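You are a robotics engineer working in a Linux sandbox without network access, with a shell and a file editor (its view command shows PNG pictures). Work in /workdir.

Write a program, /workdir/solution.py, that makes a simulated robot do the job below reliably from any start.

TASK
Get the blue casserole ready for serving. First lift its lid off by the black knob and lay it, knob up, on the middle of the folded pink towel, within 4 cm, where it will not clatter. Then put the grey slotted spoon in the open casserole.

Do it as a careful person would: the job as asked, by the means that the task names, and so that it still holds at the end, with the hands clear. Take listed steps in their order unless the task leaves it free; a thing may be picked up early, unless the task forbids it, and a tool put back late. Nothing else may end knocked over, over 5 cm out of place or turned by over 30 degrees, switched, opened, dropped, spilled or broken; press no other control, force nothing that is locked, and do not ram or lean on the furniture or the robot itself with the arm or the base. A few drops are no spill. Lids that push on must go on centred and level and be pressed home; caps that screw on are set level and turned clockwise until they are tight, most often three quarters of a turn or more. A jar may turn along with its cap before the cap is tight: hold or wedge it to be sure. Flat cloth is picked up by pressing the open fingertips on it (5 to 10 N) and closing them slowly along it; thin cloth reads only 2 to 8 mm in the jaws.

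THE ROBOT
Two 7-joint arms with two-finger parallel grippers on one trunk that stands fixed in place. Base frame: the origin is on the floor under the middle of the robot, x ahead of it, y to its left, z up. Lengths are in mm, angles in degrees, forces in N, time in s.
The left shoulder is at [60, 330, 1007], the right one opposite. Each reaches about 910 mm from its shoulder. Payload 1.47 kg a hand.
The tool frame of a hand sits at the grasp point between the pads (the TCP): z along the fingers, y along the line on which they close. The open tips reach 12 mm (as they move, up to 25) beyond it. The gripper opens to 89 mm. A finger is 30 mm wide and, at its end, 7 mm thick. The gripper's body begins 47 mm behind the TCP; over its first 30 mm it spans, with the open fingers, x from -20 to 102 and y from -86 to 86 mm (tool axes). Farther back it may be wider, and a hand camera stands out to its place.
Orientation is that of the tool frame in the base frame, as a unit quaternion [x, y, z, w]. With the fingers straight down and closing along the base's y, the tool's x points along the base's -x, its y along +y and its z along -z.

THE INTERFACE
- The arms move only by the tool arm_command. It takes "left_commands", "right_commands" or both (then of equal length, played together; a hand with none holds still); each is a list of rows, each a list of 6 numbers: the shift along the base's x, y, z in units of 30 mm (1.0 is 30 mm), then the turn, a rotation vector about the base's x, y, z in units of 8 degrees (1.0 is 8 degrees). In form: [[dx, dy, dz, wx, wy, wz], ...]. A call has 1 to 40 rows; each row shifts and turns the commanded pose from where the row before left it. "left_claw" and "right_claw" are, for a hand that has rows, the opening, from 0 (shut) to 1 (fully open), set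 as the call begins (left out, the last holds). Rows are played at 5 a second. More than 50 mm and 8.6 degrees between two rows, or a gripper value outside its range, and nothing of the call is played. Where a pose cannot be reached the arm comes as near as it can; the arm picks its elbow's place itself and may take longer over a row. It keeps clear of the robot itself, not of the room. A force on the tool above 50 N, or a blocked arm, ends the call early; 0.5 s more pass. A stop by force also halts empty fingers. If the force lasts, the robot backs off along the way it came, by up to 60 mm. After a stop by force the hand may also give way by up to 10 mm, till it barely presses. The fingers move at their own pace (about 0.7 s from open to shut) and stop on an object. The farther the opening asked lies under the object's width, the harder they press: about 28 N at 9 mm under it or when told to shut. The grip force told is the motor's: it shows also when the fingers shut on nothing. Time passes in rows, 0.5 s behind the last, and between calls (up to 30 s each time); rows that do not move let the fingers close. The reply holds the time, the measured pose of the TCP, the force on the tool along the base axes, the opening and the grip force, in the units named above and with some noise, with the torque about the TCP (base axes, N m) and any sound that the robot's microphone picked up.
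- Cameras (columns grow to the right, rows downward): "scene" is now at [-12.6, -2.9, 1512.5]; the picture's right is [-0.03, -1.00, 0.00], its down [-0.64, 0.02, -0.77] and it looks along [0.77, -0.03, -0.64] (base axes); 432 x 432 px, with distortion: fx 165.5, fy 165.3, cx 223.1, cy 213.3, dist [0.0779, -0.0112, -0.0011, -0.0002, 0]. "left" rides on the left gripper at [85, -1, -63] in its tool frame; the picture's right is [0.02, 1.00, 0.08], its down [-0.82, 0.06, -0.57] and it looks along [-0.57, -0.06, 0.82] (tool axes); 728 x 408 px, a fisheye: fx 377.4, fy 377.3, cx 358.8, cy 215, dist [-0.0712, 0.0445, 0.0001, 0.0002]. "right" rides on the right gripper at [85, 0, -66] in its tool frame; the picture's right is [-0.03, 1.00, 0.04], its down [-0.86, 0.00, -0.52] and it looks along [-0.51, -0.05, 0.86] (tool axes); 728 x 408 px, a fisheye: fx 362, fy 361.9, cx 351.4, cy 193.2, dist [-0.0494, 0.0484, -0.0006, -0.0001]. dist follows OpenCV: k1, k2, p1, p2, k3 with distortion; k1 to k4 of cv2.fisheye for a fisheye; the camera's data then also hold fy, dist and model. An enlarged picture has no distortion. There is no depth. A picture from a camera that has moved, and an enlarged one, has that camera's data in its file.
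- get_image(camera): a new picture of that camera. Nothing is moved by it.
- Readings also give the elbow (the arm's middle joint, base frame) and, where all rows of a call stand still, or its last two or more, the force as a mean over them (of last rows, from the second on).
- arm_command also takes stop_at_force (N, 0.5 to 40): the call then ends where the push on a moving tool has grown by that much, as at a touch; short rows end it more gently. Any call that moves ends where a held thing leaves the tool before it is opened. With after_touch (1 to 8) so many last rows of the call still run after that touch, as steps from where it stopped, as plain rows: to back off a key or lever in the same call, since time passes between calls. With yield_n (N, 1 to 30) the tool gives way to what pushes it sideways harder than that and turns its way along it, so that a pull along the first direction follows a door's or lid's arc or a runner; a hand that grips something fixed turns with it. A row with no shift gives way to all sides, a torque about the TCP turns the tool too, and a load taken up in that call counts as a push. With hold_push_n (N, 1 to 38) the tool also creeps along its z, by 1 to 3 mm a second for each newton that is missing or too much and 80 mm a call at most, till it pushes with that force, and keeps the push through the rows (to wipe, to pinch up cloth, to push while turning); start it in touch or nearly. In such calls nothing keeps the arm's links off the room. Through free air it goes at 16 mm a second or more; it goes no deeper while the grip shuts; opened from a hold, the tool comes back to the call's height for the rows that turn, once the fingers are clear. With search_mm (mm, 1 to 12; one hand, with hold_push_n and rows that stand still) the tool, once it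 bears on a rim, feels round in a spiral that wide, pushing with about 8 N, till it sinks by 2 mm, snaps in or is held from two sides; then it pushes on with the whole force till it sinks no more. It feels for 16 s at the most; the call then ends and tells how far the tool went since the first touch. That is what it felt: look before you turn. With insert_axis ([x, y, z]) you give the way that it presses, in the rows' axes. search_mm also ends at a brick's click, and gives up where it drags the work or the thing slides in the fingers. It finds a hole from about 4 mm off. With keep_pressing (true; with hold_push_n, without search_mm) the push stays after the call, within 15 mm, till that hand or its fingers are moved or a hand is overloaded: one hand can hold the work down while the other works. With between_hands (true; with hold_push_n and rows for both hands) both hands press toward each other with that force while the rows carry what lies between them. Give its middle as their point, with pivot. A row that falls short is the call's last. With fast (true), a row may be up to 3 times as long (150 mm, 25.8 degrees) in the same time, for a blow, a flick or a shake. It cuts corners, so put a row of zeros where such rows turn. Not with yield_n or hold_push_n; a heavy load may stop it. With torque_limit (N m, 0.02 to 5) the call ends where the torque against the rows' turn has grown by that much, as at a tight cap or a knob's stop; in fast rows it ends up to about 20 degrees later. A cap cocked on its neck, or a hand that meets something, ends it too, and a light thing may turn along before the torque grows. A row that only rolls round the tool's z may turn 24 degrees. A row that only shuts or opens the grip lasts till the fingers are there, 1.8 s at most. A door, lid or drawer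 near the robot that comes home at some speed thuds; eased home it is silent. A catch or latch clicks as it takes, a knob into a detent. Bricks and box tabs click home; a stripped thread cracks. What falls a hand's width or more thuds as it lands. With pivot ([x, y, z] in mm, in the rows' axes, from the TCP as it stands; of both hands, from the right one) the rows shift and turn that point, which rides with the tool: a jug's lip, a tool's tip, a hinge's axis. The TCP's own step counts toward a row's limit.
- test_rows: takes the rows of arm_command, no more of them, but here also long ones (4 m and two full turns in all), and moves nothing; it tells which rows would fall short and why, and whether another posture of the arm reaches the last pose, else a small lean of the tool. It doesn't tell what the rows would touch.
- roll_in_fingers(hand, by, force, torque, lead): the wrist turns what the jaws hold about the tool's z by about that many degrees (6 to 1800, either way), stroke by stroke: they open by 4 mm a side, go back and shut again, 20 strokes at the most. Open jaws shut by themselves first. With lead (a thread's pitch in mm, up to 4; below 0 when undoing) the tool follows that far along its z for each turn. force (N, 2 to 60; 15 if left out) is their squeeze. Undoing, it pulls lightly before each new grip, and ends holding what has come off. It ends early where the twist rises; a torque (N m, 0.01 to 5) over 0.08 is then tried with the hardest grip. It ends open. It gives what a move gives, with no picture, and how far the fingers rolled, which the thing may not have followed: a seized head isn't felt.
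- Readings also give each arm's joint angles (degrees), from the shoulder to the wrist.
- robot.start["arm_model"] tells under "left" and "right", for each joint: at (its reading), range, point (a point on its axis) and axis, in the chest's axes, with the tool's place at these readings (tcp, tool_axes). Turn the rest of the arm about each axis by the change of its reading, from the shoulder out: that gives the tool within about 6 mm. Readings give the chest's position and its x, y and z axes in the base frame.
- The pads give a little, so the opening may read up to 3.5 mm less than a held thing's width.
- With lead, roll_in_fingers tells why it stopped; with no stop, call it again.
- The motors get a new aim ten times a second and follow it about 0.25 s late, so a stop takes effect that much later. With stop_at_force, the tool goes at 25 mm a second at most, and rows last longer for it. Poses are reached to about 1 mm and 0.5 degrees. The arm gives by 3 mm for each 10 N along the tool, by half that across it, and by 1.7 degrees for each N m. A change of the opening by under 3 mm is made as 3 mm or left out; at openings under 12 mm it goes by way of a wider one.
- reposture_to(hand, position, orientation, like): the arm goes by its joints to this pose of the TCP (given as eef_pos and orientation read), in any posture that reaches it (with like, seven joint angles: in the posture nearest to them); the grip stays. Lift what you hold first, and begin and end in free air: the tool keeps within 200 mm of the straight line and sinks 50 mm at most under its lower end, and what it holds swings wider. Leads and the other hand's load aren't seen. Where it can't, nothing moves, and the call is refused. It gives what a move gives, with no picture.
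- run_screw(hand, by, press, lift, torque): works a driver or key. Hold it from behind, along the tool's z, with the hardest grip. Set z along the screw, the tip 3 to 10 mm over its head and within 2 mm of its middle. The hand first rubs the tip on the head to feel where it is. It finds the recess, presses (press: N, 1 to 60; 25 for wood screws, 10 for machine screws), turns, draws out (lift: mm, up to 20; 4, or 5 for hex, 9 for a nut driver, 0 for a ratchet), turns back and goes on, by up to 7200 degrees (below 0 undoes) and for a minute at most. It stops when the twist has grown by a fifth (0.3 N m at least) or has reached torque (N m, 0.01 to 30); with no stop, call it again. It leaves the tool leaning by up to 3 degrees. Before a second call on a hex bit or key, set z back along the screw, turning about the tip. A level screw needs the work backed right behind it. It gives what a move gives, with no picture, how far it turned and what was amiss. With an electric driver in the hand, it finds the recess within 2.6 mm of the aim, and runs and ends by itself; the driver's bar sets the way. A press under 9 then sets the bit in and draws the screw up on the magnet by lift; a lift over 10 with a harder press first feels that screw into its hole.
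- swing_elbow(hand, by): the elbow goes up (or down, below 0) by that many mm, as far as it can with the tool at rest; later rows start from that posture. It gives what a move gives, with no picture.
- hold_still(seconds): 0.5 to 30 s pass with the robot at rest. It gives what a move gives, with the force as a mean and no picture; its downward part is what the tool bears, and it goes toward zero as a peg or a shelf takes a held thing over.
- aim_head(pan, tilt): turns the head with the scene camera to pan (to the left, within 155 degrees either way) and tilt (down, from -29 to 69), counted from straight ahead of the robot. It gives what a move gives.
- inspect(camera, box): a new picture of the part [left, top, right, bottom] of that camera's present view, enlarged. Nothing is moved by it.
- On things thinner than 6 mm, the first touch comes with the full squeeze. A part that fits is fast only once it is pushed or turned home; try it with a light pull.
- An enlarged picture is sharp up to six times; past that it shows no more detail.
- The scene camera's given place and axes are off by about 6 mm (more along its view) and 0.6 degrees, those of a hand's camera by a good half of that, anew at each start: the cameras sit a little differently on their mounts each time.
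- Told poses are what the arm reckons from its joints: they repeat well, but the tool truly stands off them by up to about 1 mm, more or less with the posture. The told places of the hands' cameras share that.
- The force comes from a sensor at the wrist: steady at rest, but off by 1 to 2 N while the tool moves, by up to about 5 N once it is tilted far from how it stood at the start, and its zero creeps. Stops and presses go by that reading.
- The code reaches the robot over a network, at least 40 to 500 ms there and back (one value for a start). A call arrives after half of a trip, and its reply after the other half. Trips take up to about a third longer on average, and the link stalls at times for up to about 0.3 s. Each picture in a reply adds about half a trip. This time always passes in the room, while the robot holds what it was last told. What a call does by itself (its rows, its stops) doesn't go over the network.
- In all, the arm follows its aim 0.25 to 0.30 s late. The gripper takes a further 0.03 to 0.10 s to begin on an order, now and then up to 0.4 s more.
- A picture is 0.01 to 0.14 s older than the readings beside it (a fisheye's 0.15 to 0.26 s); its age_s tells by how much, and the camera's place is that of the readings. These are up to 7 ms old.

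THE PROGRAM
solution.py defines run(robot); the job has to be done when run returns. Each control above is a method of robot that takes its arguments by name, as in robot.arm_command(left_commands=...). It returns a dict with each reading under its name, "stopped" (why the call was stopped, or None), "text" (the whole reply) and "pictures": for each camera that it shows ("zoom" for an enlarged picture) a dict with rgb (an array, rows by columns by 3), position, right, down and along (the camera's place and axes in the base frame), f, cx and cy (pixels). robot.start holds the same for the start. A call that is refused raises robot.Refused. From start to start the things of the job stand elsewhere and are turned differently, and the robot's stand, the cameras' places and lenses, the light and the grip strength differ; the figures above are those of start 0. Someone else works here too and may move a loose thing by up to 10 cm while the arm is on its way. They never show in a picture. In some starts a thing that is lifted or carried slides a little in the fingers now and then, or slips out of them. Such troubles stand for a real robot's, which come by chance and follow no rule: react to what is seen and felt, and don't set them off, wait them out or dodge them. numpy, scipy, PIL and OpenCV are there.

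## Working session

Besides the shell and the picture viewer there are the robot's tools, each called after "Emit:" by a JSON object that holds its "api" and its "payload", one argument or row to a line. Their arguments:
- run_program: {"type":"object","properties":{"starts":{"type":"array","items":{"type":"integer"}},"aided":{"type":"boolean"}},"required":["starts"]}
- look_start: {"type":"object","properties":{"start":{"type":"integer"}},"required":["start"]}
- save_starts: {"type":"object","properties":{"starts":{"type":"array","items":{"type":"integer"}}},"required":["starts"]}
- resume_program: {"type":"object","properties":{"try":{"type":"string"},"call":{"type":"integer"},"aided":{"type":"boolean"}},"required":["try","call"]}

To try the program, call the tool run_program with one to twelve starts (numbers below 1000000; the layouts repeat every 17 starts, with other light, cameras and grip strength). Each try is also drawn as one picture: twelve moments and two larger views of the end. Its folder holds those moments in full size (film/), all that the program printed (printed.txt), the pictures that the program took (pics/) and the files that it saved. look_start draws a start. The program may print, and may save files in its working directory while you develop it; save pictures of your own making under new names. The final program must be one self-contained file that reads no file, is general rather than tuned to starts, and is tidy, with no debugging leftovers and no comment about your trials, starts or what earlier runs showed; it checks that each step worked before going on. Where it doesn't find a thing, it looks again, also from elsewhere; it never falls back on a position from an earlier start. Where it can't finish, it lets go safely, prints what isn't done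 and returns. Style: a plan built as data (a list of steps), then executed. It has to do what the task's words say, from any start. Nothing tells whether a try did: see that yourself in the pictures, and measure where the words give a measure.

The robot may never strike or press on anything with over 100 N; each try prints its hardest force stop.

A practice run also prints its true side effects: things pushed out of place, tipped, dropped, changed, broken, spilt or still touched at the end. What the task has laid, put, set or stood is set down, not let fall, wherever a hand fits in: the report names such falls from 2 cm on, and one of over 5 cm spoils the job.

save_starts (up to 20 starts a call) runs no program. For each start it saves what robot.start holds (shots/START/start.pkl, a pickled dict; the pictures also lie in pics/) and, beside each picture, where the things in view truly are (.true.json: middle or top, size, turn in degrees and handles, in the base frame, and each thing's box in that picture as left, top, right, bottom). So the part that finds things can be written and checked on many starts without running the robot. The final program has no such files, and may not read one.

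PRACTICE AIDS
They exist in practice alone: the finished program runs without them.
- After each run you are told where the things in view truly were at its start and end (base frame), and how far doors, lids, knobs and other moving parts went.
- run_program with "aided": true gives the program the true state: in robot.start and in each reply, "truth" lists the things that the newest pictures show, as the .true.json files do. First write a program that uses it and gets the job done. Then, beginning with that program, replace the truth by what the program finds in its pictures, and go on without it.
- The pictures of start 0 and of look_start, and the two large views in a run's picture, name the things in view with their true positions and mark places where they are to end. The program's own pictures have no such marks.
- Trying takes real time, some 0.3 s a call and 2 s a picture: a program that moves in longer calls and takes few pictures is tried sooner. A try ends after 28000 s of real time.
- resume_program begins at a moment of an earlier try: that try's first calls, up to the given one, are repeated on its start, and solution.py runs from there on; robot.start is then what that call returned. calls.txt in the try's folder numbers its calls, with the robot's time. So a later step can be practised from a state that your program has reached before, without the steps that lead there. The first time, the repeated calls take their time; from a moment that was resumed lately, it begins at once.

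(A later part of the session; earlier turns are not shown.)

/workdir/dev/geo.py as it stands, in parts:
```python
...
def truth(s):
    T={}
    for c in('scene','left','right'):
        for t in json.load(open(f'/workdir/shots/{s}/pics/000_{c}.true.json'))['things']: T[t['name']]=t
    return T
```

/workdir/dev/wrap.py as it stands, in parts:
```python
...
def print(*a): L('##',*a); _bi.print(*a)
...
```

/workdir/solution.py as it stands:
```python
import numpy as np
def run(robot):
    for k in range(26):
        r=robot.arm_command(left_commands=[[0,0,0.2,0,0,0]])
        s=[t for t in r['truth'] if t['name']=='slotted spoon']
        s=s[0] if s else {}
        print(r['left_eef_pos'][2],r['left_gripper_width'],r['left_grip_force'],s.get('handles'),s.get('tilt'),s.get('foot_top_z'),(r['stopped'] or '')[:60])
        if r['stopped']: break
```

```bash
cd /workdir && cat src/4_plan.py
```

```text
# ---------------------------------------------------------------- what is known of the worktop

class World:
    """Where things were last seen."""

    def __init__(self):
        self.pot = None             # the middle of its foot
        self.pot_yaw = 0.0
        self.radius = USUAL_RADIUS
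        self.covered = True         # till the lid is first lifted
        self.lid = None             # a pose in the middle of the knob's head, z along the lid's axis
        self.towel = None
        self.spoon = None
        self.clutter = None

    @property
    def table(self):
        return self.pot[2]

    @property
    def rim(self):
        return self.table + RIM_HEIGHT * self.radius

    @property
    def knob(self):
        return self.lid[:3, 3]

    def note_closed_pot(self, foot, radius):
        self.pot, self.radius, self.lid = foot, radius, pose(foot + UP * KNOB_HEIGHT * radius)

    def shift_lid(self, shift):
        self.lid, self.pot = pose(shift) @ self.lid, self.pot + shift * self.covered

    def shift_heights(self, by):
        self.pot, self.lid = self.pot + UP * by, raised(self.lid, by)
        self.towel = self.towel._replace(middle=self.towel.middle + UP * by)

    def note_clutter(self, overhead, front):
        points = find_clutter(overhead, front, self)
        self.clutter = cKDTree(points) if len(points) else None

    def pot_posts(self):
        """Upright cylinders that cover the pot and its handles: (middle, radius, top)."""
        ears = np.array([[x, y, 0] for x in (-1.13, 1.13) for y in (-0.24, 0, 0.24)]) * self.radius
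        return [(self.pot, self.radius, self.rim)] + [
            (ear, 0.14 * self.radius, self.rim - 5) for ear in placed(pose(self.pot, turned(self.pot_yaw)), ears)]

    def gaps(self, middles, radii, posts=None):
        """The free distance from each ball to the clutter and the posts, by default pot, lid and towel."""
        if posts is None:
            knob = self.knob
            posts = self.pot_posts() + [(knob, self.radius, knob[2] - 25), (knob, 22, knob[2] + 7),
                                        (self.towel.middle, 135, self.towel.middle[2])]
        spans = [(apart(middles, middle) - radius, top) for middle, radius, top in posts]
        if self.clutter is not None:
            spans.append((self.clutter.query(middles[..., :2], distance_upper_bound=200)[0],
                          self.table + CLUTTER_HEIGHT))
        return np.min([np.hypot(np.maximum(level, 0), np.maximum(middles[..., 2] - top, 0))
                       for level, top in spans], axis=0) - radii

    def hand_room(self, middles, radii):
        """The least free distance round a hand's balls; the fingers may come down to the worktop."""
        over_table = (middles[..., 2] - radii - self.table)[..., 4:].min(axis=-1)
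        return np.minimum(self.gaps(middles, radii)[..., 2:].min(axis=-1), over_table)

    def lid_spot(self):
        """The point nearest the towel's middle over which the lid comes down clear of everything."""
        shifts = np.array([[x, y, 0] for x, y in product(range(-30, 31, 2), repeat=2) if np.hypot(x, y) <= 30])
        spots = self.towel.middle + shifts
        room = self.gaps(spots, self.radius, self.pot_posts())
        return spots[np.argmax(np.minimum(room, 14) - 0.4 * length(shifts))]

    def lid_on_towel(self):
        over = self.knob[2] - LID_DEPTH * self.radius - self.towel.middle[2]
        return apart(self.knob, self.towel.middle) < 33 and abs(over) < 18 and slant(self.lid) < 12

    def spoon_in_pot(self):
        bowl = placed(self.spoon.pose, np.array([[BOWL_MIDDLE * self.spoon.scale, 0, 0]]))[0]
        return apart(bowl, self.pot) < 0.85 * self.radius and bowl[2] < self.rim - 45

    def spoon_lies_flat(self):
        return slant(self.spoon.pose) < 6 and self.spoon.pose[2, 3] < self.table + GRIP_HEIGHT + 14


# ---------------------------------------------------------------- planning the hold on the knob

def facing(lid, arm):
    """The lid's frame, turned about its axis so that x points away from the arm's shoulder."""
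    return lid @ pose(axes=turned(bearing((lid[:3, 3] - arm.shoulder) * [1, 1, 0] @ lid[:3, :3])))


def knob_hold(world, arm):
    """The tool's pose in the lid's frame, as upright as lets the arm reach over lid and towel."""
    height = world.rim + LID_DEPTH * world.radius + 45
    ends = np.array([facing(pose(at_height(place, height)), arm) for place in (world.knob, world.towel.middle)]
                    + [raised(facing(world.lid, arm), 45)])
    for tilt in range(20, 56, 3):
        axes, sine, cosine = hand_axes(0, tilt), np.sin(np.radians(tilt)), np.cos(np.radians(tilt))
        pinch = [-3, 0, finger_reach(KNOB_WIDTH * world.radius) - (16 - 12 * sine) / cosine]
        hold = pose(-axes @ pinch, axes)
        if arm.strain(ends @ hold)[0].max() < ARM_SPAN - 18:
            break
    return hold


# ---------------------------------------------------------------- planning the spoon's way

def spoon_holds():
    """Poses of the tool in the spoon's frame that hold it by its grip, and how awkward each is."""
    holds, costs = [], []
    for along, tilt, flip in product((0, -20, 20), np.arange(-45, 53, 7.5), (0, 180)):
        axes = hand_axes(0, tilt) @ turned(flip)
        pinch = axes @ [np.clip(-axes[2, 0] * 25, -10, 10), 0, finger_reach(GRIP_WIDTH) - 5]
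        holds.append(pose([along - pinch[0], 0, lowest_tip(axes, GRIP_WIDTH) + 1 - GRIP_HEIGHT], axes))
        costs.append(abs(along) / 8 + (abs(tilt - 15) / 15) ** 2)
    return np.array(holds), np.array(costs)


HOLDS, HOLD_COSTS = spoon_holds()


def tool_costs(world, arm, tools, lift):
    """How awkward tool poses are, to be left upward by lift; infinite where they won't do."""
    stretch, twist = arm.strain(tools)
    stretch = np.maximum(stretch, arm.strain(raised(tools, lift))[0])
    fine = (stretch < ARM_SPAN - 3) & (stretch > 230) & (np.abs(twist) < 172)
    middles, radii = hand_balls(SPOON_OPENING)
    room = np.full(fine.shape, -np.inf)
    if fine.any():
        room[fine] = world.hand_room(placed(tools[fine], middles), radii)
    costs = ((np.maximum(stretch - 595, 0) / 16) ** 2 + (np.maximum(330 - stretch, 0) / 30) ** 2
             + (twist / 90) ** 2 + (np.maximum(28 - room, 0) / 5) ** 2)
    return np.where(room > -12, costs, np.inf)


def carry_height(world):
    return world.rim + GRIP_HEIGHT + 32


def way_into_pot(world, yaw):
    """Poses of the spoon from level over the pot to leaning in it, its bowl toward yaw."""
    foot = BOWL_FOOT * world.spoon.scale
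    reach = INNER_FLOOR[0] * world.radius - 32
    stand = world.pot + heading(yaw) * reach + UP * INNER_FLOOR[1] * world.radius
    span, rise = reach + INNER_RIM[0] * world.radius, world.rim - stand[2]
    slope = np.degrees(np.arctan2(rise, span) + np.arcsin((foot[2] + 8) / np.hypot(rise, span)))

    def on_foot(back, height, pitch):
        return pose(stand - heading(yaw) * back + UP * height, turned(yaw, pitch)) @ pose(-foot)
    return [on_foot(20, carry_height(world) - stand[2], 0), on_foot(0, 22, slope), on_foot(0, 0, slope)]


def ways_over(world, start, end):
    """The ways of the spoon up from start and across to end, the shorter turn first."""
    first, last = bearing(start[:3, 0]), bearing(end[:3, 0])
    dip = max(0.0, -start[2, 0] * BOWL_FOOT[0], start[2, 0] * GRIP_HALF)
    top = raised(start, max(carry_height(world) + dip - start[2, 3], 0))
    short = wrapped(last - first)
    for turn in [short] + ([short - np.copysign(360, short)] if abs(short) > 120 else []):
        yield [top] + [pose(at_height(start[:3, 3] + (end - start)[:3, 3] * share, carry_height(world)),
                            turned(first + turn * share)) for share in np.linspace(0, 1, 2 + int(abs(turn) / 25))]


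def way_room(world, arm, empty, laden, hold):
    """The least free distance along the tool's way, first empty and then laden, or None if it is out of reach."""
    postures = arm.trace(empty + laden)
    if postures is None:
        return None
    room = min(world.hand_room(*arm.balls(joints, SPOON_OPENING)) for joints in postures)
    if world.clutter is not None:
        carried = Spoon(np.array(laden) @ np.linalg.inv(hold), world.spoon.scale)
        room = min(room, world.gaps(*spoon_balls(carried), posts=[]).min())
    return room


def way_down_to(world, grasp):
    """The empty tool's way to a little above a grasp."""
    return [raised(grasp, max(world.rim + 70 - grasp[2, 3], 60)), raised(grasp, 45)]


POT_YAWS = np.arange(0, 360, 10)


def leaning_costs(world, arm, holds):
    """For each hold and each of POT_YAWS: how awkward it is to lean the spoon in the pot so."""
    ways = np.array([way_into_pot(world, yaw) for yaw in POT_YAWS])
    costs = (tool_costs(world, arm, ways[None, :, 2] @ holds[:, None], 45)
             + tool_costs(world, arm, ways[None, :, 0] @ holds[:, None], 0)) / 2
    return costs + (wrapped(POT_YAWS - bearing(world.pot - arm.shoulder)) / 90) ** 2


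def resting_places(world):
    """Poses in which the spoon would lie free, within the stretch of worktop that the things span."""
    spoon = world.spoon
    bearers = np.array([[-10.0, 0, 0], [BOWL_MIDDLE * spoon.scale, 0, 0]])
    known = np.concatenate([placed(spoon.pose, bearers), world.pot + CIRCLE * world.radius * 0.9,
                            world.towel.middle + CIRCLE * 80])
    hull = cv2.convexHull(known[:, :2].astype(np.float32))

    def borne(point):
        return cv2.pointPolygonTest(hull, (float(point[0]), float(point[1])), True) > -6
    grips = [point for point in level_grid(known[1], world.table + GRIP_HEIGHT, 600, 25.0).reshape(-1, 3)
             if borne(point)]
    places = np.array([pose(grip, turned(yaw)) for grip in grips for yaw in bearing(grip) + np.arange(-100, 61, 10)
                       if borne(grip + heading(yaw) * bearers[1, 0])]).reshape(-1, 4, 4)
    return places[world.gaps(*spoon_balls(Spoon(places, spoon.scale))).min(axis=-1) > 22]


Carry = namedtuple("Carry", "hold resting across down")


def way_onto_table(resting):
    return [raised(resting, 20), resting]


def first_sound(world, arm, options, holding):
    """The first (hold, resting place, way down) that passes on the arm's model, as a Carry."""
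    tight = []
    for hold, resting, down in options:
        grasp = world.spoon.pose @ hold
        approach = [] if holding else way_down_to(world, grasp) + [grasp]
        for across in ways_over(world, world.spoon.pose, down[0]):
            room = way_room(world, arm, approach, [spoon @ hold for spoon in across + down], hold)
            if room is not None and room > 8:
                return Carry(hold, resting, across, down)
            if room is not None and room > -12:
                tight.append((room, Carry(hold, resting, across, down)))
    return max(tight, key=lambda option: option[0])[1] if tight else None


def cheapest(costs, count, each):
    """The indices (row, column) of the lowest finite costs, with no more than each from one row."""
    columns = np.argsort(costs, axis=1)[:, :each]
    pairs = [(row, column) for row in range(len(costs)) for column in columns[row] if np.isfinite(costs[row, column])]
    return sorted(pairs, key=lambda pair: costs[pair])[:count]


def plan_carry(world, arm, arms):
    """How the arm is to hold the spoon: for the pot or, failing that, to lay it down handier first."""
    picking = HOLD_COSTS + tool_costs(world, arm, world.spoon.pose @ HOLDS,
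                                      max(carry_height(world) - world.spoon.pose[2, 3], 60))
    direct = picking[:, None] + leaning_costs(world, arm, HOLDS)
    options = [(HOLDS[i], None, way_into_pot(world, POT_YAWS[j])) for i, j in cheapest(direct, 16, 3)]
    carry = first_sound(world, arm, options, holding=False)
    places = resting_places(world) if carry is None else []
    if not len(places):
        return carry
    onward = np.full(len(places), np.inf)
    for other in arms:
        leaning = HOLD_COSTS + leaning_costs(world, other, HOLDS).min(axis=1) + 10 * (other is not arm)
        best = np.argsort(leaning)[:8]
        costs = leaning[best, None] + tool_costs(world, other, places[None] @ HOLDS[best, None], 150)
        onward = np.minimum(onward, costs.min(axis=0))
    best = np.argsort(picking)[:10]
    costs = picking[best, None] + tool_costs(world, arm, places[None] @ HOLDS[best, None], 150) + onward
    options = [(HOLDS[best[i]], places[j], way_onto_table(places[j])) for i, j in cheapest(costs, 40, 12)]
    return first_sound(world, arm, options, holding=False)


def plan_route(world, arm, hold, resting):
    """The held spoon's way to its resting place or, if it has none, into the pot."""
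    if resting is not None:
        downs = [way_onto_table(pose(at_height(resting[:3, 3], world.table + GRIP_HEIGHT), resting[:3, :3]))]
    else:
        downs = [way_into_pot(world, POT_YAWS[j]) for _, j in cheapest(leaning_costs(world, arm, hold[None]), 12, 12)]
    return first_sound(world, arm, [(hold, resting, down) for down in downs], holding=True)
```

```bash
cd /workdir && cat src/5_job.py
```

```text
# ---------------------------------------------------------------- the job

class Job:
    """The robot's looks and actions. A check tells whether a step's aim is met; an action works toward it."""

    def __init__(self, robot):
        self.robot, self.readings = robot, dict(robot.start)
        self.arms = [Arm(robot, side, self.readings) for side in ("left", "right")]
        self.world = World()
        self.scene = robot.start["pictures"]["scene"]
        self.offsets = {camera: np.zeros(3) for camera in ("scene", "left", "right")}   # from their told places
        self.sweeps = iter([(25, 0), (-50, 0), (25, -12)])
        self.arm = None                     # the arm at work
        self.hold = None                    # its tool's pose in the frame of what it holds
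        self.origin = None                  # its tool's pose where it took that up
        self.resting = None                 # where the spoon is to be laid for a better hold, if at all

    # -------- looking

    def look(self, camera):
        picture = self.robot.get_image(camera=camera)["pictures"][camera]
        return View(picture, camera, self.arms, self.offsets[camera], self.world)

    def glance(self, target, half):
        """An enlarged picture from the scene camera, so many mm to each side of the target."""
        whole = View(self.scene, "scene", [], self.offsets["scene"], self.world)
        corners = whole.pixels(target + CIRCLE * half)
        middle, reach = (corners.max(axis=0) + corners.min(axis=0)) / 2, np.ptp(corners, axis=0).max() / 2
        box = np.clip([middle - reach, middle + reach], 0, whole.size).astype(int).ravel().tolist()
        picture = self.robot.inspect(camera="scene", box=box)["pictures"]["zoom"]
        return View(picture, "scene", self.arms, self.offsets["scene"], self.world)

    def look_down(self, target, aside=(0.0, 0.0, 0.0)):
        """Takes the working hand's camera over the target for a picture."""
        self.arm.move([self.arm.viewpoint(target, self.world.table + VIEW_HEIGHT, aside)], opening=FULL_OPENING)
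        return self.look(self.arm.side)

    def look_twice(self, target, across):
        """Two pictures from above, a little apart along the direction across."""
        return [self.look_down(target, heading(across) * aside) for aside in (-40, 40)]

    def lookouts(self, likely):
        """Places to look at for a thing: the likely one, then others along the worktop."""
        outward = unit((likely - self.arm.shoulder) * [1, 1, 0])
        ahead = at_height(self.arm.shoulder + heading(self.arm.home_yaw) * 620, likely[2])
        return [likely, likely - 90 * outward, likely + 90 * outward, at_height(self.world.pot, likely[2]), ahead]

    def pot_moved(self, views):
        """Follows the open pot, by the first view that shows it, and tells whether someone has moved it."""
        world = self.world
        for view in views:
            foot = find_open_pot(view, world)
            if foot is not None:
                moved = apart(foot, world.pot) > 18
                if moved:
                    world.pot = foot
                    world.pot_yaw = find_pot_yaw(view, world)
                return moved
        return False

    def towel_moved(self, front):
        """Follows the towel, and tells whether someone has moved it."""
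        world = self.world
        towel = (find_towel([front], world.table, world.towel)
                 or find_towel([front] + [self.look(arm.side) for arm in self.arms], world.table, world.towel))
        if towel is None:
            raise Setback("the towel isn't to be seen")
        moved = apart(towel.middle, world.towel.middle) > 15
        if moved:
            world.towel = towel
        return moved

    def pot_or_towel_moved(self):
        front = self.glance((self.world.pot + self.world.towel.middle) / 2, 400)
        return self.pot_moved([front]) | self.towel_moved(front)

    # -------- the arms

    def things_sighted(self):
        views = [self.look(camera) for camera in ("scene", "left", "right")]
        self.scene, found = views[0].data, find_closed_pot(views)
        if found is not None:
            self.world.note_closed_pot(*found)
            self.world.towel = find_towel(views, self.world.table)
        return self.world.towel is not None

    def look_elsewhere(self):
        turn, nod = next(self.sweeps)
        pan, tilt = self.readings["head pan, tilt"]
        self.readings.update(self.robot.aim_head(pan=pan + turn, tilt=tilt + nod))
        for arm in self.arms:
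            arm.move([arm.tool @ pose(axes=turned(-turn))])

    def useful_arms(self):
        return [arm for arm in self.arms if abs(bearing(self.world.pot - arm.shoulder)) < 48]

    def arms_deployed(self):
        return all(arm.home_yaw is not None for arm in self.useful_arms())

    def deploy_arms(self):
        world = self.world
        worker = self.nearest_arm(world.pot, world.towel.middle)
        for arm in sorted(self.useful_arms(), key=lambda arm: arm is worker):
            home_yaw = max(bearing(world.pot), 4.0)
            if arm is worker:
                arm.deploy(bearing(world.pot - arm.shoulder), min(apart(world.pot, arm.shoulder) - 30, 590), world.table)
            else:
                arm.deploy(home_yaw, HOME_DISTANCE[arm.side], world.table)
            arm.home_yaw = home_yaw

    def nearest_arm(self, *places):
        return min(self.useful_arms(), key=lambda arm: max(apart(place, arm.shoulder) for place in places))

    def employ(self, arm):
        """Hands the work to this arm; the other gets out of its way."""
        if self.arm not in (None, arm):
            self.go_home()
        self.arm = arm

    def go_home(self):
        self.arm.move([self.arm.home(self.world.table)])

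    def hands_clear(self):
        return strides(self.arm.tool, self.arm.home(self.world.table), 20, 10) < 1

    def withdraw(self, opening):
        """Opens the fingers and takes the hand straight up, clear of everything."""
        self.arm.rest(opening)
        self.hold = None
        self.arm.rise_to(self.world.table + CLEAR_HEIGHT)

    def let_go(self):
        """After a setback: sets down what the hand still holds, where it came from, and withdraws."""
        arm = self.arm
        if arm is None:
            return
        if self.hold is not None and arm.opening > EMPTY_WIDTH:
            height = arm.tool[2, 3] - self.origin[2, 3]
            if apart(arm.tool[:3, 3], self.origin[:3, 3]) > 15:
                height = max(height, self.world.rim + 90 - self.origin[2, 3], 40)
                arm.rise_to(self.origin[2, 3] + height)
            arm.move([raised(self.origin, height)], CARRY_PACE)
            arm.feel(raised(self.origin, -3), 6, pace=4)
        self.withdraw(arm.opening if self.hold is None else min(arm.opening + 22, FULL_OPENING))

    def check_grip(self, width, slack):
        if abs(self.arm.opening - width) > slack:
            raise Setback(f"the fingers stand {self.arm.opening:.0f} mm apart instead of {width:.0f}")

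    # -------- the lid

    def locate_lid(self):
        world = self.world
        for near in self.lookouts(world.knob):
            views = self.look_twice(near, bearing(near - self.arm.shoulder) + 90)
            knob = find_knob(views, near, world.radius)
            if knob is None:
                continue
            world.lid, radius = lid_fit(views, knob, world.radius, level=world.covered)
            if world.covered:
                world.note_closed_pot(knob - UP * KNOB_HEIGHT * radius, radius)
                world.pot_yaw = find_pot_yaw(views[0], world)
            return
        raise Setback("the lid's knob isn't to be seen")

    def locate_towel(self):
        world = self.world
        for near in self.lookouts(world.towel.middle):
            overhead = self.look_down(near)
            towel = find_towel([overhead], world.table, sized=True)
            if towel is None:
                continue
            world.towel, front = towel, self.glance(towel.middle, 400)
            seen = find_towel([front], world.table, towel)
            if seen is not None and apart(seen.middle, towel.middle) < 35:
                self.offsets["scene"] += towel.middle - seen.middle
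            world.note_clutter(overhead, front)
            return
        raise Setback("the towel isn't to be seen")

    def lid_on_towel(self):
        world = self.world
        self.employ(self.nearest_arm(world.knob, world.towel.middle))
        self.locate_lid()
        if world.covered:
            self.locate_towel()
        else:
            self.pot_or_towel_moved()
        return world.lid_on_towel()

    def correct_heights(self, by):
        """A touch has shown that things stand so much higher than the working hand's camera made them."""
        self.world.shift_heights(by)
        for camera in ("scene", self.arm.side):
            self.offsets[camera] += UP * by

    def grip_knob(self):
        arm, world = self.arm, self.world
        for _ in range(4):
            hold = knob_hold(world, arm)
            arm.move([facing(world.lid, arm) @ raised(hold, 45)], opening=KNOB_OPENING)
            view = self.look(arm.side)
            spot = spot_knob(view, world.knob, world.knob[2])
            knob = None if spot is None else knob_fit([view], world.radius, spot, [1, 1, 0])
            if knob is None:
                raise Setback("the knob isn't under the hand")
            shift = knob - world.knob
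            world.shift_lid(shift)
            if length(shift) < 9:
                break
        else:
            raise Setback("the knob doesn't stay in its place")
        lid = facing(world.lid, arm)
        arm.move([lid @ raised(hold, 38)])
        arm.tare()
        if arm.feel(lid @ raised(hold, 6), 8, pace=4) and arm.short_of(lid @ hold) > 12:
            raise Setback("the fingers met something above the knob")
        if not world.covered:
            arm.feel(lid @ hold, 4)
        elif arm.feel(lid @ raised(hold, -28), 4):
            self.correct_heights(arm.tool[2, 3] + DOME_GAP - (lid @ hold)[2, 3])
            arm.move([raised(arm.tool, DOME_GAP)])
        else:
            raise Setback("the fingers didn't meet the lid")
        self.hold, self.origin = hold, arm.tool
        arm.rest(0.0)
        self.check_grip(KNOB_WIDTH * world.radius, 8)

    def lid_to(self, place):
        """The tool's pose that has the held lid level, its knob at the place."""
        return facing(pose(place), self.arm) @ self.hold

    def check_lid_held(self):
        self.world.lid = self.arm.tool @ np.linalg.inv(self.hold)
        if self.arm.opening < EMPTY_WIDTH:
            raise Setback("the lid has left the fingers")

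    def lift_lid(self):
        arm, world = self.arm, self.world
        world.covered = False
        height = world.rim + LID_DEPTH * world.radius + 24
        up = raised(arm.tool, max(height - world.knob[2], 15) + world.radius * np.sin(np.radians(slant(world.lid))))
        arm.move([up], pace=10)
        self.check_lid_held()
        if arm.load() < 4:
            raise Setback("the hand doesn't bear the lid")
        arm.move([self.lid_to(world.knob)], pace=10)

    def carry_lid(self):
        world = self.world
        self.pot_or_towel_moved()
        for _ in range(3):
            self.arm.move([self.lid_to(at_height(world.lid_spot(), world.knob[2]))], CARRY_PACE)
            self.check_lid_held()
            if not self.pot_or_towel_moved():
                return
        raise Setback("the towel doesn't stay in its place")

    def lay_lid(self):
        arm, world = self.arm, self.world
        laid = self.lid_to(world.lid_spot() + UP * LID_DEPTH * world.radius)
        touched = arm.feel(raised(laid, 15), 6, pace=5) or arm.feel(raised(laid, -20), 5, pace=2)
        self.check_lid_held()
        if not touched or arm.short_of(laid) > 30:
            raise Setback("the lid didn't come down on the towel")
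        for _ in range(10):
            if arm.load() < 2:
                break
            arm.move([raised(arm.tool, -2.5)])
        self.check_lid_held()
        self.withdraw(KNOB_OPENING + 6)

    # -------- the spoon

    def sight_spoon(self):
        """Roughly where the spoon lies, from where the cameras are; failing that, the pot's place."""
        world, sightings = self.world, []
        for view in [self.look(arm.side) for arm in self.useful_arms()] + [self.glance(world.pot, 520)]:
            spoon = find_spoon([view], world.pot, world.table, world.radius / SPOON_RADIUS)
            if spoon is not None:
                sightings.append((spoon_scores([view], [spoon])[0], spoon_middle(spoon)))
        return max(sightings, key=lambda sighting: sighting[0])[1] if sightings else world.pot

    def spoon_from_above(self, near):
        """Looks down at a place and notes the spoon if it shows. Returns the views if it did."""
        world = self.world
        views = self.look_twice(near, bearing(near - self.arm.shoulder) + 90)
        self.pot_moved(views)
        spoon = best_spoon(views, near, world.table, world.spoon)
        if spoon is None:
            return None
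        world.spoon = spoon
        return views

    def locate_spoon(self):
        world = self.world
        likely = spoon_middle(world.spoon) if world.spoon else self.sight_spoon()
        first = self.arm if world.spoon else self.nearest_arm(likely)
        for arm in sorted(self.useful_arms(), key=lambda arm: arm is not first):
            self.employ(arm)
            for near in self.lookouts(likely):
                views = self.spoon_from_above(near)
                if views and apart(spoon_middle(world.spoon), near) > 110:
                    self.employ(self.nearest_arm(spoon_middle(world.spoon)))
                    views = self.spoon_from_above(spoon_middle(world.spoon))
                if views:
                    return views
        raise Setback("the spoon isn't to be seen")

    def spoon_in_pot(self):
        world = self.world
        views = self.locate_spoon()
        if world.spoon_in_pot():
            return True
        world.note_clutter(views[1], self.glance(spoon_middle(world.spoon), 450))
        if world.spoon_lies_flat():
            seen = world.spoon.pose
            flat = pose(at_height(seen[:3, 3], world.table + GRIP_HEIGHT), turned(bearing(seen[:3, 0])))
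            self.offsets[self.arm.side] += (flat - seen)[:3, 3]
            world.spoon = world.spoon._replace(pose=flat)
        return False

    def grip_spoon(self):
        arm, world = self.arm, self.world
        carry = plan_carry(world, arm, self.useful_arms())
        if carry is None:
            raise Setback("there is no safe hold on the spoon")
        self.resting = carry.resting
        arm.move(way_down_to(world, world.spoon.pose @ carry.hold), opening=SPOON_OPENING)
        view = self.look(arm.side)
        spoon = spoon_fit([view], world.spoon, in_depth=False)
        if not spoon_shows(view, spoon):
            raise Setback("the spoon isn't under the hand")
        world.spoon, grasp = spoon, spoon.pose @ carry.hold
        arm.move([raised(grasp, 38)])
        if arm.feel(raised(grasp, 6), 6, pace=4):
            raise Setback("the fingers met something above the spoon")
        if not world.spoon_lies_flat():
            arm.feel(raised(grasp, -6), 4)
        elif arm.feel(raised(grasp, -14), 4):
            arm.move([raised(arm.tool, 2.5)])
        self.hold, self.origin = carry.hold, arm.tool
        arm.rest(0.0)
        self.check_grip(GRIP_WIDTH * spoon.scale, 7)

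    def check_spoon_held(self):
        self.world.spoon = self.world.spoon._replace(pose=self.arm.tool @ np.linalg.inv(self.hold))
        if self.arm.opening < EMPTY_WIDTH:
            raise Setback("the spoon has left the fingers")

    def move_spoon(self, way, pace):
        try:
            self.arm.move([spoon @ self.hold for spoon in way], pace)
        finally:
            self.check_spoon_held()

    def carry_spoon(self):
        self.check_spoon_held()
        for _ in range(3):
            route = plan_route(self.world, self.arm, self.hold, self.resting)
            if route is None:
                raise Setback("there is no safe way for the spoon")
            self.move_spoon(route.across, CARRY_PACE)
            if not self.pot_moved([self.look(self.arm.side), self.glance(self.world.pot, 300)]):
                self.move_spoon(route.down[:-1], 12)
                self.landing = route.down[-1]
                return
        raise Setback("the casserole doesn't stay in its place")

    def set_spoon_down(self):
        arm = self.arm
        self.look(arm.side)
        laid = self.landing @ self.hold
        touched = arm.feel(raised(laid, -18), 3)
        self.check_spoon_held()
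        if not touched:
            raise Setback("the spoon didn't come to rest")
        self.look(arm.side)
        self.withdraw(SPOON_OPENING)


Step = namedtuple("Step", "aim check actions attempts")

LAY_LID = [Job.grip_knob, Job.lift_lid, Job.carry_lid, Job.lay_lid]

PLAN = [
    Step("find the casserole and the towel", Job.things_sighted, [Job.look_elsewhere], 3),
    Step("bring the arms into their working posture", Job.arms_deployed, [Job.deploy_arms], 2),
    Step("lay the lid on the middle of the towel", Job.lid_on_towel, LAY_LID, 6),
    Step("put the spoon in the casserole", Job.spoon_in_pot, [Job.grip_spoon, Job.carry_spoon, Job.set_spoon_down], 8),
    Step("see that the lid is still on the towel", Job.lid_on_towel, LAY_LID, 3),
    Step("take the hands clear", Job.hands_clear, [Job.go_home], 2),
]


def achieve(step, job):
    """Repeats the step's actions until its check passes, and tells whether it did."""
    troubles = (Setback, job.robot.Refused)
    for attempt in range(step.attempts + 1):
        try:
            if step.check(job):
                return True
            for action in step.actions if attempt < step.attempts else []:
                action(job)
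        except troubles as trouble:
            print(f"Setback while trying to {step.aim}: {trouble}")
            try:
                job.let_go()
            except troubles as second:
                print(f"Setback while letting go: {second}")
    return False


def run(robot):
    job = Job(robot)
    for done, step in enumerate(PLAN):
        if not achieve(step, job):
            print("Not done: " + "; ".join(step.aim for step in PLAN[done:]))
            return
    print("Done: the lid lies on the towel and the spoon is in the casserole.")
```

```bash
cd /workdir && cat dev/build.sh dev/wrap.py dev/rv.py dev/ed.py dev/t8.py dev/t4.py dev/lg.sh dev/sp.sh; ls runs runs/008_start8 shots | head -100; nproc
```

```text
#!/bin/bash
cd /workdir; cat src/[1-5]_*.py > dev/sol.py
if [ "$1" = dev ]; then cat dev/sol.py dev/wrap.py > solution.py; else cp dev/sol.py solution.py; fi


# ======== development wrapper
import pickle as _pk, time as _tm, traceback as _tb, builtins as _bi, functools as _ft
_log=open('log.txt','w'); _T={}; _N=[0]; _VIEWS=[]
def L(*a): _bi.print(*a,file=_log,flush=True)
def print(*a): L('##',*a); _bi.print(*a)
def I(v,n=0): return None if v is None else '('+','.join('%.*f'%(n,x) for x in np.ravel(v))+')'
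class _Proxy:
    def __init__(s,r): s._r=r; s.start=r.start; s.Refused=r.Refused; s._note(r.start)
    def _note(s,rep):
        for t in rep.get('truth') or []: _T[t['name']]=t
    def __getattr__(s,name):
        f=getattr(s._r,name)
        def call(**kw):
            _N[0]+=1
            rep=f(**kw); s._note(rep)
            if name in('arm_command','reposture_to'):
                h='left' if 'left_commands' in kw or kw.get('hand')=='left' else 'right'
                extra=[x for x in rep['text'].split('\n') if x and not x.startswith(('left_','right_','chest','head','time_s','stop'))]
                L('   ',_N[0],'t%.1f'%rep['time_s'],h[0],'n%d'%len(kw.get(h+'_commands',[])),kw.get('stop_at_force',''),I(rep[h+'_eef_pos'],1),'q',I(rep[h+'_joint angles']),'el',I(rep[h+'_elbow']),'F',I(rep[h+'_contact_force'],1),'T',I(rep[h+'_wrist_torque'],2),'w',rep[h+'_gripper_width'],rep['stopped'] or '',extra or '')
            else: L('   ',_N[0],name,kw)
            return rep
        return call
def _state(job):
    w=job.world; out=[]
    if w.pot is not None: out+=['pot',I(w.pot),'R%.1f'%w.radius,'y%d'%w.pot_yaw,'knob',I(w.knob),'sl%.0f'%slant(w.lid)]
    if w.towel: out+=['towel',I(w.towel.middle),'y%.0f'%w.towel.yaw,I(w.towel.size)]
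    if w.spoon: out+=['spoon',I(w.spoon.pose[:3,3]),I(Rotation.from_matrix(w.spoon.pose[:3,:3]).as_euler('ZYX',degrees=True)),'s%.2f'%w.spoon.scale]
    L('      EST ',*out,'off',*[I(o) for o in job.offsets.values()])
    if _T:
        g=lambda n,k:_T.get(n,{}).get(k)
        L('      TRUE','pot',I(g('casserole','centre')[:2]),g('casserole','foot_top_z')[0],'R',g('casserole lid','size')[0]/2,'y',g('casserole','yaw'),'knob',I(g('casserole lid','handles')),'sl',g('casserole lid','tilt'),'towel',I(g('folded hand towel','centre')),'y',g('folded hand towel','yaw'),'spoon',I(g('slotted spoon','handles')),g('slotted spoon','yaw'),g('slotted spoon','tilt'),g('slotted spoon','foot_top_z'))
def _wrap(f):
    @_ft.wraps(f)
    def g(job,*a,**k):
        L('>>',f.__name__); t0=_tm.process_time()
        try:
            r=f(job,*a,**k); L('  <',f.__name__,r if isinstance(r,(bool,np.bool_)) else '','cpu %.1f'%(_tm.process_time()-t0)); return r
        finally: _state(job)
    return g
for _n in('let_go',):
    if hasattr(Job,_n): setattr(Job,_n,_wrap(getattr(Job,_n)))
PLAN=[s._replace(check=_wrap(s.check),actions=[_wrap(a) for a in s.actions]) for s in PLAN]
def _brief(r):
    if r is None or isinstance(r,(bool,np.bool_,int,float)): return r
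    if isinstance(r,Spoon): return 'spoon %s %s s%.2f'%(I(r.pose[:3,3],1),I(Rotation.from_matrix(r.pose[:3,:3]).as_euler('ZYX',degrees=True),1),r.scale)
    if isinstance(r,Towel): return 'towel %s y%.0f %s'%(I(r.middle),r.yaw,I(r.size))
    if isinstance(r,Carry): return 'carry hold %s %s rest %s end %s yaw %.0f'%(I(r.hold[:3,3]),I(Rotation.from_matrix(r.hold[:3,:3]).as_euler('ZYX',degrees=True)),r.resting is not None,I(r.down[-1][:3,3]),bearing(r.down[-1][:3,0]))
    if isinstance(r,np.ndarray): return I(r,1) if r.size<8 else r.shape
    return [_brief(x) for x in r]
def _spy(n):
    f=globals()[n]
    def g(*a,**k):
        t0=_tm.process_time(); r=f(*a,**k); x=''
        if isinstance(r,Spoon): x='score %.2f'%spoon_scores(a[0],[r])[0]
        L('      .',n,_brief(r),x,'cpu %.1f'%(_tm.process_time()-t0)); return r
    globals()[n]=g
for _n in('find_open_pot','find_towel','knob_fit','find_spoon','best_spoon','plan_carry','plan_route','spoon_in_hand'):
    if _n in globals(): _spy(_n)
_vi=View.__init__
def _vinit(s,picture,camera,arms,offset,world):
    _vi(s,picture,camera,arms,offset,world)
    if arms:
        w=_JOB[0].world
        _VIEWS.append((_N[0],camera,{k:v for k,v in arms[0].readings.items() if k.startswith(('left_','right_'))},np.array(offset),{k:(tuple(v) if isinstance(v,tuple) else v) for k,v in vars(w).items()},dict(_T),_JOB[0].hold))
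View.__init__=_vinit
_JOB=[None]; _ji=Job.__init__
def _jinit(s,r): _JOB[0]=s; _ji(s,r)
Job.__init__=_jinit
_run=run
def run(robot):
    try: _run(_Proxy(robot))
    except Exception: print(_tb.format_exc())
    _pk.dump(({k:v for k,v in robot.start.items() if k!='pictures'},_VIEWS),open('views.pkl','wb'))
import sys,os,pickle,types,glob
sys.path.insert(0,'/workdir/dev')
import sol, geo, numpy as np, cv2
from sol import *
from mont import mont
np.set_printoptions(precision=1,suppress=True,linewidth=200)
class R:
    def __init__(s,run):
        s.dir=glob.glob(f'/workdir/runs/{run}')[0]
        s.start,vs=pickle.load(open(s.dir+'/views.pkl','rb')); s.v={v[0]:v for v in vs}
    def world(s,n):
        w=World(); d=dict(s.v[n][4])
        if d['towel']: d['towel']=Towel(*d['towel'])
        if d['spoon']: d['spoon']=Spoon(*d['spoon'])
        vars(w).update(d); return w
    def arms(s,n): return [Arm(types.SimpleNamespace(start=s.start),h,s.v[n][2]) for h in('left','right')]
    def truth(s,n): return s.v[n][5]
    def file(s,n): return sorted(glob.glob(s.dir+'/pics/*.png'))[3:][list(s.v).index(n)]
    def view(s,n): return View(geo.load(s.file(n)),s.v[n][1],s.arms(n),s.v[n][3],s.world(n))
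def img(v): return v.data['rgb'][:,:,::-1].copy()
def masks(v):
    im=img(v)
    for m,c in((v.blue,(255,255,0)),(v.pink,(0,255,0)),(v.clear,(0,0,255))):
        cv2.drawContours(im,cv2.findContours(m.astype(np.uint8),cv2.RETR_LIST,cv2.CHAIN_APPROX_NONE)[0],-1,c,1)
    return im
def dots(im,v,P,c=(0,255,255)):
    for u in v.pixels(np.reshape(P,(-1,3))):
        if np.all(np.abs(u)<3000): cv2.circle(im,tuple(np.rint(u).astype(int).tolist()),1,c,-1)
    return im
def spoon_dots(im,v,sp,c=(0,255,255)):
    return dots(im,v,placed(sp.pose@np.diag([sp.scale]*3+[1]),(SPOON_INSIDE+SPOON_OUTSIDE)/2),c)
def sub(p,a,b):
    s=open(p).read(); assert s.count(a)==1,(p,a,s.count(a)); open(p,'w').write(s.replace(a,b))
def block(p,a,b,new):
    s=open(p).read(); i=s.index(a); j=s.index(b,i) if b else len(s); open(p,'w').write(s[:i]+new+s[j:])
H,V,A,P,J=['/workdir/src/'+x for x in ('1_head.py','2_vision.py','3_arm.py','4_plan.py','5_job.py')]
from rv import *
ims=[]
for run in sys.argv[1:]:
    r=R(run); n=[n for n in r.v if r.v[n][4]['spoon']][0]; ks=list(r.v); i=ks.index(n)
    w=r.world(ks[i+1]); v=r.view(ks[i-1]); im=img(v)
    if w.clutter is not None: dots(im,v,np.c_[w.clutter.data,np.full(w.clutter.n,w.table+10)],(0,0,255))
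    spoon_dots(im,v,w.spoon); ims.append(im)
    v=r.view(11); w=r.world(14); im=img(v)
    if w.clutter is not None: dots(im,v,np.c_[w.clutter.data,np.full(w.clutter.n,w.table+10)],(0,0,255))
    ims.append(im)
mont(ims,2,'m1.png',0.9)
import os,pickle,numpy as np,geo
S={'L':np.array([60,330]),'R':np.array([60,-330])}
def pol(h,p): d=np.array(p[:2])-S[h]; return '%s%4d/%4d'%(h,np.degrees(np.arctan2(d[1],d[0])),np.linalg.norm(d))
for s in list(range(17))+[17,18,19,22,25,29,31,33]:
    d=pickle.load(open(f'../shots/{s}/start.pkl','rb')); T=geo.truth(s)
    I=lambda v:'(%s)'%','.join('%d'%x for x in v)
    pot=T['casserole']['centre'];tw=T['folded hand towel']['centre'];sp=T['slotted spoon']
    print('%2d'%s,I(d['left_eef_pos']),I(d['right_eef_pos']),'pot',I(pot[:2]),pol('L',pot),pol('R',pot),'tw',I(tw[:2]),pol('L',tw),pol('R',tw),'sp',I(sp['handles'][0][:2]),'%d'%sp['yaw'],pol('L',sp['handles'][0]),pol('R',sp['handles'][0]),I(d['head pan, tilt']))
#!/bin/bash
# lg.sh run from to
sed -e 's/\["[a-z]* joints allow[^"]*"\]//' -e 's/ el ([^)]*)//' -e 's/ (\(left\|right\) hand): the force on the tool changed.*/ TOUCH/' -e 's/ cpu [0-9.]*//' /workdir/runs/$1/log.txt | grep -v -e get_image -e ' inspect ' | awk '!/^      (EST|TRUE)/{print;next} {k=$1; if(last[k]!=$0)print; last[k]=$0}' | cut -c1-220 | sed -n "${2:-1},${3:-\$}p"
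#!/bin/bash
/workdir/dev/lg.sh $1 | awk '/>> spoon_in_pot/{f=1} f' | grep -v -e 'find_open_pot' -e find_spoon -e '^  <' | sed -e 's/\(EST\|TRUE\) .* spoon/\1 spoon/' -e 's/ off .*//' -e 's/; the commanded.*//' | sed -n "${2:-1},${3:-\$}p"
runs:
002_start0
003_start0
005_start0
006_start6
007_start0
007_start6
008_start0
008_start1
008_start14
008_start2
008_start3
008_start5
008_start6
008_start8
009_start20
009_start3
010_start5

runs/008_start8:
calls.txt
film
film.png
log.txt
pics
printed.txt
solution.py
views.pkl

shots:
0
1
10
1000
1001
1002
1003
11
12
13
14
15
16
17
18
19
2
22
25
29
3
31
33
4
5
500004
500005
500006
500007
6
7
8
9
2
```

```bash
cd /workdir && dev/build.sh && python dev/t4.py 2>&1 | head -80
```

```text
Traceback (most recent call last):
  File "/workdir/dev/t4.py", line 5, in <module>
    d=pickle.load(open(f'../shots/{s}/start.pkl','rb')); T=geo.truth(s)
                  ~~~~^^^^^^^^^^^^^^^^^^^^^^^^^^^^^^^^
FileNotFoundError: [Errno 2] No such file or directory: '../shots/0/start.pkl'
```

```bash
cd /workdir/dev && python t4.py 2>&1 | head -30; cat geo.py | head -60; python - <<'E'
import geo
T=geo.truth(8)
for k,v in T.items(): print(k,{a:b for a,b in v.items() if a not in('name','box')})
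E
```

```text
 0 (307,91,1263) (356,-162,1214) pot (631,-4) L -30/ 661 R  29/ 657 tw (667,-314) L -46/ 884 R   1/ 607 sp (711,287) -164 L  -3/ 652 R  43/ 896 (-1,40)
 1 (299,112,1283) (302,-106,1274) pot (627,28) L -28/ 642 R  32/ 670 tw (661,-276) L -45/ 853 R   5/ 603 sp (476,211) 18 L -15/ 432 R  52/ 682 (-1,41)
 2 (363,148,1223) (299,-114,1270) pot (784,65) L -20/ 770 R  28/ 824 tw (659,-240) L -43/ 826 R   8/ 605 sp (690,267) 172 L  -5/ 633 R  43/ 867 (4,48)
 3 (363,144,1220) (357,-159,1240) pot (634,54) L -25/ 636 R  33/ 690 tw (652,-279) L -45/ 849 R   4/ 594 sp (643,315) -19 L  -1/ 583 R  47/ 869 (0,47)
 4 (365,141,1237) (354,-166,1254) pot (710,21) L -25/ 719 R  28/ 738 tw (637,-240) L -44/ 811 R   8/ 583 sp (504,211) 2 L -15/ 459 R  50/ 699 (-1,44)
 5 (384,76,1208) (321,-222,1189) pot (792,-127) L -31/ 862 R  15/ 759 tw (622,-373) L -51/ 900 R  -4/ 563 sp (832,137) 152 L -14/ 795 R  31/ 902 (-6,36)
 6 (374,114,1224) (347,-180,1238) pot (762,-32) L -27/ 789 R  23/ 762 tw (723,-294) L -43/ 910 R   3/ 663 sp (656,201) 6 L -12/ 609 R  41/ 798 (-2,49)
 7 (358,158,1197) (347,-180,1260) pot (721,-53) L -30/ 763 R  22/ 716 tw (640,-361) L -49/ 902 R  -3/ 580 sp (738,223) 154 L  -8/ 686 R  39/ 874 (0,30)
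 8 (302,105,1277) (350,-174,1260) pot (769,4) L -24/ 780 R  25/ 783 tw (690,-313) L -45/ 900 R   1/ 630 sp (806,350) -172 L   1/ 746 R  42/1009 (2,43)
 9 (354,166,1231) (369,-126,1218) pot (734,6) L -25/ 747 R  26/ 753 tw (665,-336) L -47/ 899 R   0/ 605 sp (507,364) -22 L   4/ 448 R  57/ 825 (-1,41)
10 (302,106,1265) (360,-153,1221) pot (613,32) L -28/ 628 R  33/ 660 tw (672,-277) L -44/ 861 R   4/ 614 sp (775,271) -163 L  -4/ 717 R  40/ 934 (3,47)
11 (314,232,1258) (301,-110,1256) pot (714,147) L -15/ 679 R  36/ 809 tw (710,-210) L -39/ 845 R  10/ 660 sp (615,344) -5 L   1/ 555 R  50/ 873 (0,47)
12 (340,193,1201) (373,-117,1230) pot (715,75) L -21/ 702 R  31/ 770 tw (722,-239) L -40/ 872 R   7/ 668 sp (659,239) 5 L  -8/ 605 R  43/ 826 (-9,47)
13 (364,141,1210) (303,-102,1285) pot (746,-1) L -25/ 761 R  25/ 760 tw (674,-298) L -45/ 878 R   2/ 614 sp (558,358) -20 L   3/ 498 R  54/ 849 (1,33)
14 (368,434,1218) (318,39,1169) pot (547,482) L  17/ 510 R  59/ 946 tw (686,238) L  -8/ 632 R  42/ 845 sp (237,547) 72 L  50/ 280 R  78/ 894 (40,43)
15 (295,125,1274) (306,-94,1268) pot (723,59) L -22/ 716 R  30/ 768 tw (729,-239) L -40/ 878 R   7/ 675 sp (566,267) 19 L  -7/ 509 R  49/ 782 (-1,48)
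16 (314,339,1276) (315,54,1167) pot (551,586) L  27/ 553 R  61/1039 tw (696,319) L   0/ 636 R  45/ 908 sp (484,796) -128 L  47/ 630 R  69/1203 (37,44)
17 (373,117,1214) (352,-169,1244) pot (631,-4) L -30/ 661 R  29/ 657 tw (667,-314) L -46/ 884 R   1/ 607 sp (711,287) -164 L  -3/ 652 R  43/ 896 (-2,47)
18 (294,127,1283) (374,-114,1208) pot (627,28) L -28/ 642 R  32/ 670 tw (661,-276) L -45/ 853 R   5/ 603 sp (476,211) 18 L -15/ 432 R  52/ 682 (0,46)
19 (345,184,1259) (291,-131,1287) pot (784,65) L -20/ 770 R  28/ 824 tw (659,-240) L -43/ 826 R   8/ 605 sp (690,267) 172 L  -5/ 633 R  43/ 867 (1,40)
22 (373,117,1236) (349,-175,1217) pot (792,-127) L -31/ 862 R  15/ 759 tw (622,-373) L -51/ 900 R  -4/ 563 sp (832,137) 152 L -14/ 795 R  31/ 902 (-6,32)
25 (365,141,1197) (302,-105,1285) pot (769,4) L -24/ 780 R  25/ 783 tw (690,-313) L -45/ 900 R   1/ 630 sp (806,350) -172 L   1/ 746 R  42/1009 (0,40)
29 (296,122,1264) (369,-130,1210) pot (715,75) L -21/ 702 R  31/ 770 tw (722,-239) L -40/ 872 R   7/ 668 sp (659,239) 5 L  -8/ 605 R  43/ 826 (1,50)
31 (307,345,1221) (317,46,1191) pot (547,482) L  17/ 510 R  59/ 946 tw (686,238) L  -8/ 632 R  42/ 845 sp (237,547) 72 L  50/ 280 R  78/ 894 (39,37)
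33 (152,609,1240) (320,10,1204) pot (552,586) L  27/ 554 R  61/1039 tw (696,319) L   0/ 636 R  45/ 908 sp (485,795) -129 L  47/ 629 R  69/1202 (42,35)
import numpy as np, cv2, json, pickle
def load(p):
    d=json.load(open(p[:-4]+'.json')); d={k:(np.array(v) if isinstance(v,list) else v) for k,v in d.items()}
    d['rgb']=cv2.imread(p)[:,:,::-1].copy(); return d
def project(pic,P):
    P=np.asarray(P,float); d=P-pic['position']
    x,y,z=d@pic['right'],d@pic['down'],d@pic['along']
    m=pic.get('model'); k=pic.get('dist')
    if m=='fisheye':
        r=np.hypot(x,y)+1e-9; t=np.arctan2(r,z); t2=t*t
        s=t*(1+t2*(k[0]+t2*(k[1]+t2*(k[2]+t2*k[3]))))/r; u,v=x*s,y*s
    else:
        z=np.maximum(z,1e-3); u,v=x/z,y/z
        if m=='radial':
            r2=np.minimum(u*u+v*v,4); s=1+r2*(k[0]+r2*(k[1]+r2*k[4]))
            u,v=u*s+2*k[2]*u*v+k[3]*(r2+2*u*u), v*s+k[2]*(r2+2*v*v)+2*k[3]*u*v
    return np.stack([pic['cx']+pic['f']*u,pic['cy']+pic.get('fy',pic['f'])*v],-1)
def rays(pic,px):
    px=np.asarray(px,float).reshape(-1,1,2)
    K=np.array([[pic['f'],0,pic['cx']],[0,pic.get('fy',pic['f']),pic['cy']],[0,0,1]])
    if pic.get('model')=='fisheye': n=cv2.fisheye.undistortPoints(px,K,np.array(pic['dist'],float))
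    else: n=cv2.undistortPoints(px,K,np.array(pic.get('dist',np.zeros(5)),float))
    n=n.reshape(-1,2); d=n[:,:1]*pic['right']+n[:,1:]*pic['down']+pic['along']
    return d/np.linalg.norm(d,axis=1,keepdims=True)
def onz(pic,px,z):
    d=rays(pic,px); return pic['position']+d*((z-pic['position'][2])/d[:,2:])
def ortho(pic,z,x0,x1,y0,y1,s):
    X,Y=np.meshgrid(np.arange(x1,x0,-s),np.arange(y1,y0,-s),indexing='ij')
    uv=project(pic,np.stack([X,Y,np.full(X.shape,z)],-1)).astype(np.float32)
    return cv2.remap(pic['rgb'],uv[...,0],uv[...,1],cv2.INTER_LINEAR)
def truth(s):
    T={}
    for c in('scene','left','right'):
        for t in json.load(open(f'/workdir/shots/{s}/pics/000_{c}.true.json'))['things']: T[t['name']]=t
    return T
casserole lid {'centre': [769.0, 4.0, 996.0], 'size': [245.0, 245.0, 60.0], 'yaw': 160.0, 'tilt': 0, 'foot_top_z': [966.0, 1026.0], 'handles': [[769.0, 4.0, 1020.0]]}
folded hand towel {'centre': [690.0, -313.0, 889.0], 'size': [238.0, 176.0, 55.0], 'yaw': 177.0, 'tilt': 0, 'foot_top_z': [852.0, 925.0]}
slotted spoon {'centre': [703.0, 335.0, 873.0], 'size': [324.0, 66.0, 23.0], 'yaw': -172.0, 'tilt': 0, 'foot_top_z': [862.0, 885.0], 'handles': [[806.0, 350.0, 870.0]]}
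casserole {'centre': [769.0, 4.0, 918.0], 'size': [308.0, 243.0, 111.0], 'yaw': 160.0, 'tilt': 0, 'foot_top_z': [862.0, 973.0], 'handles': [[634.0, 54.0, 957.0], [905.0, -47.0, 957.0]]}
```

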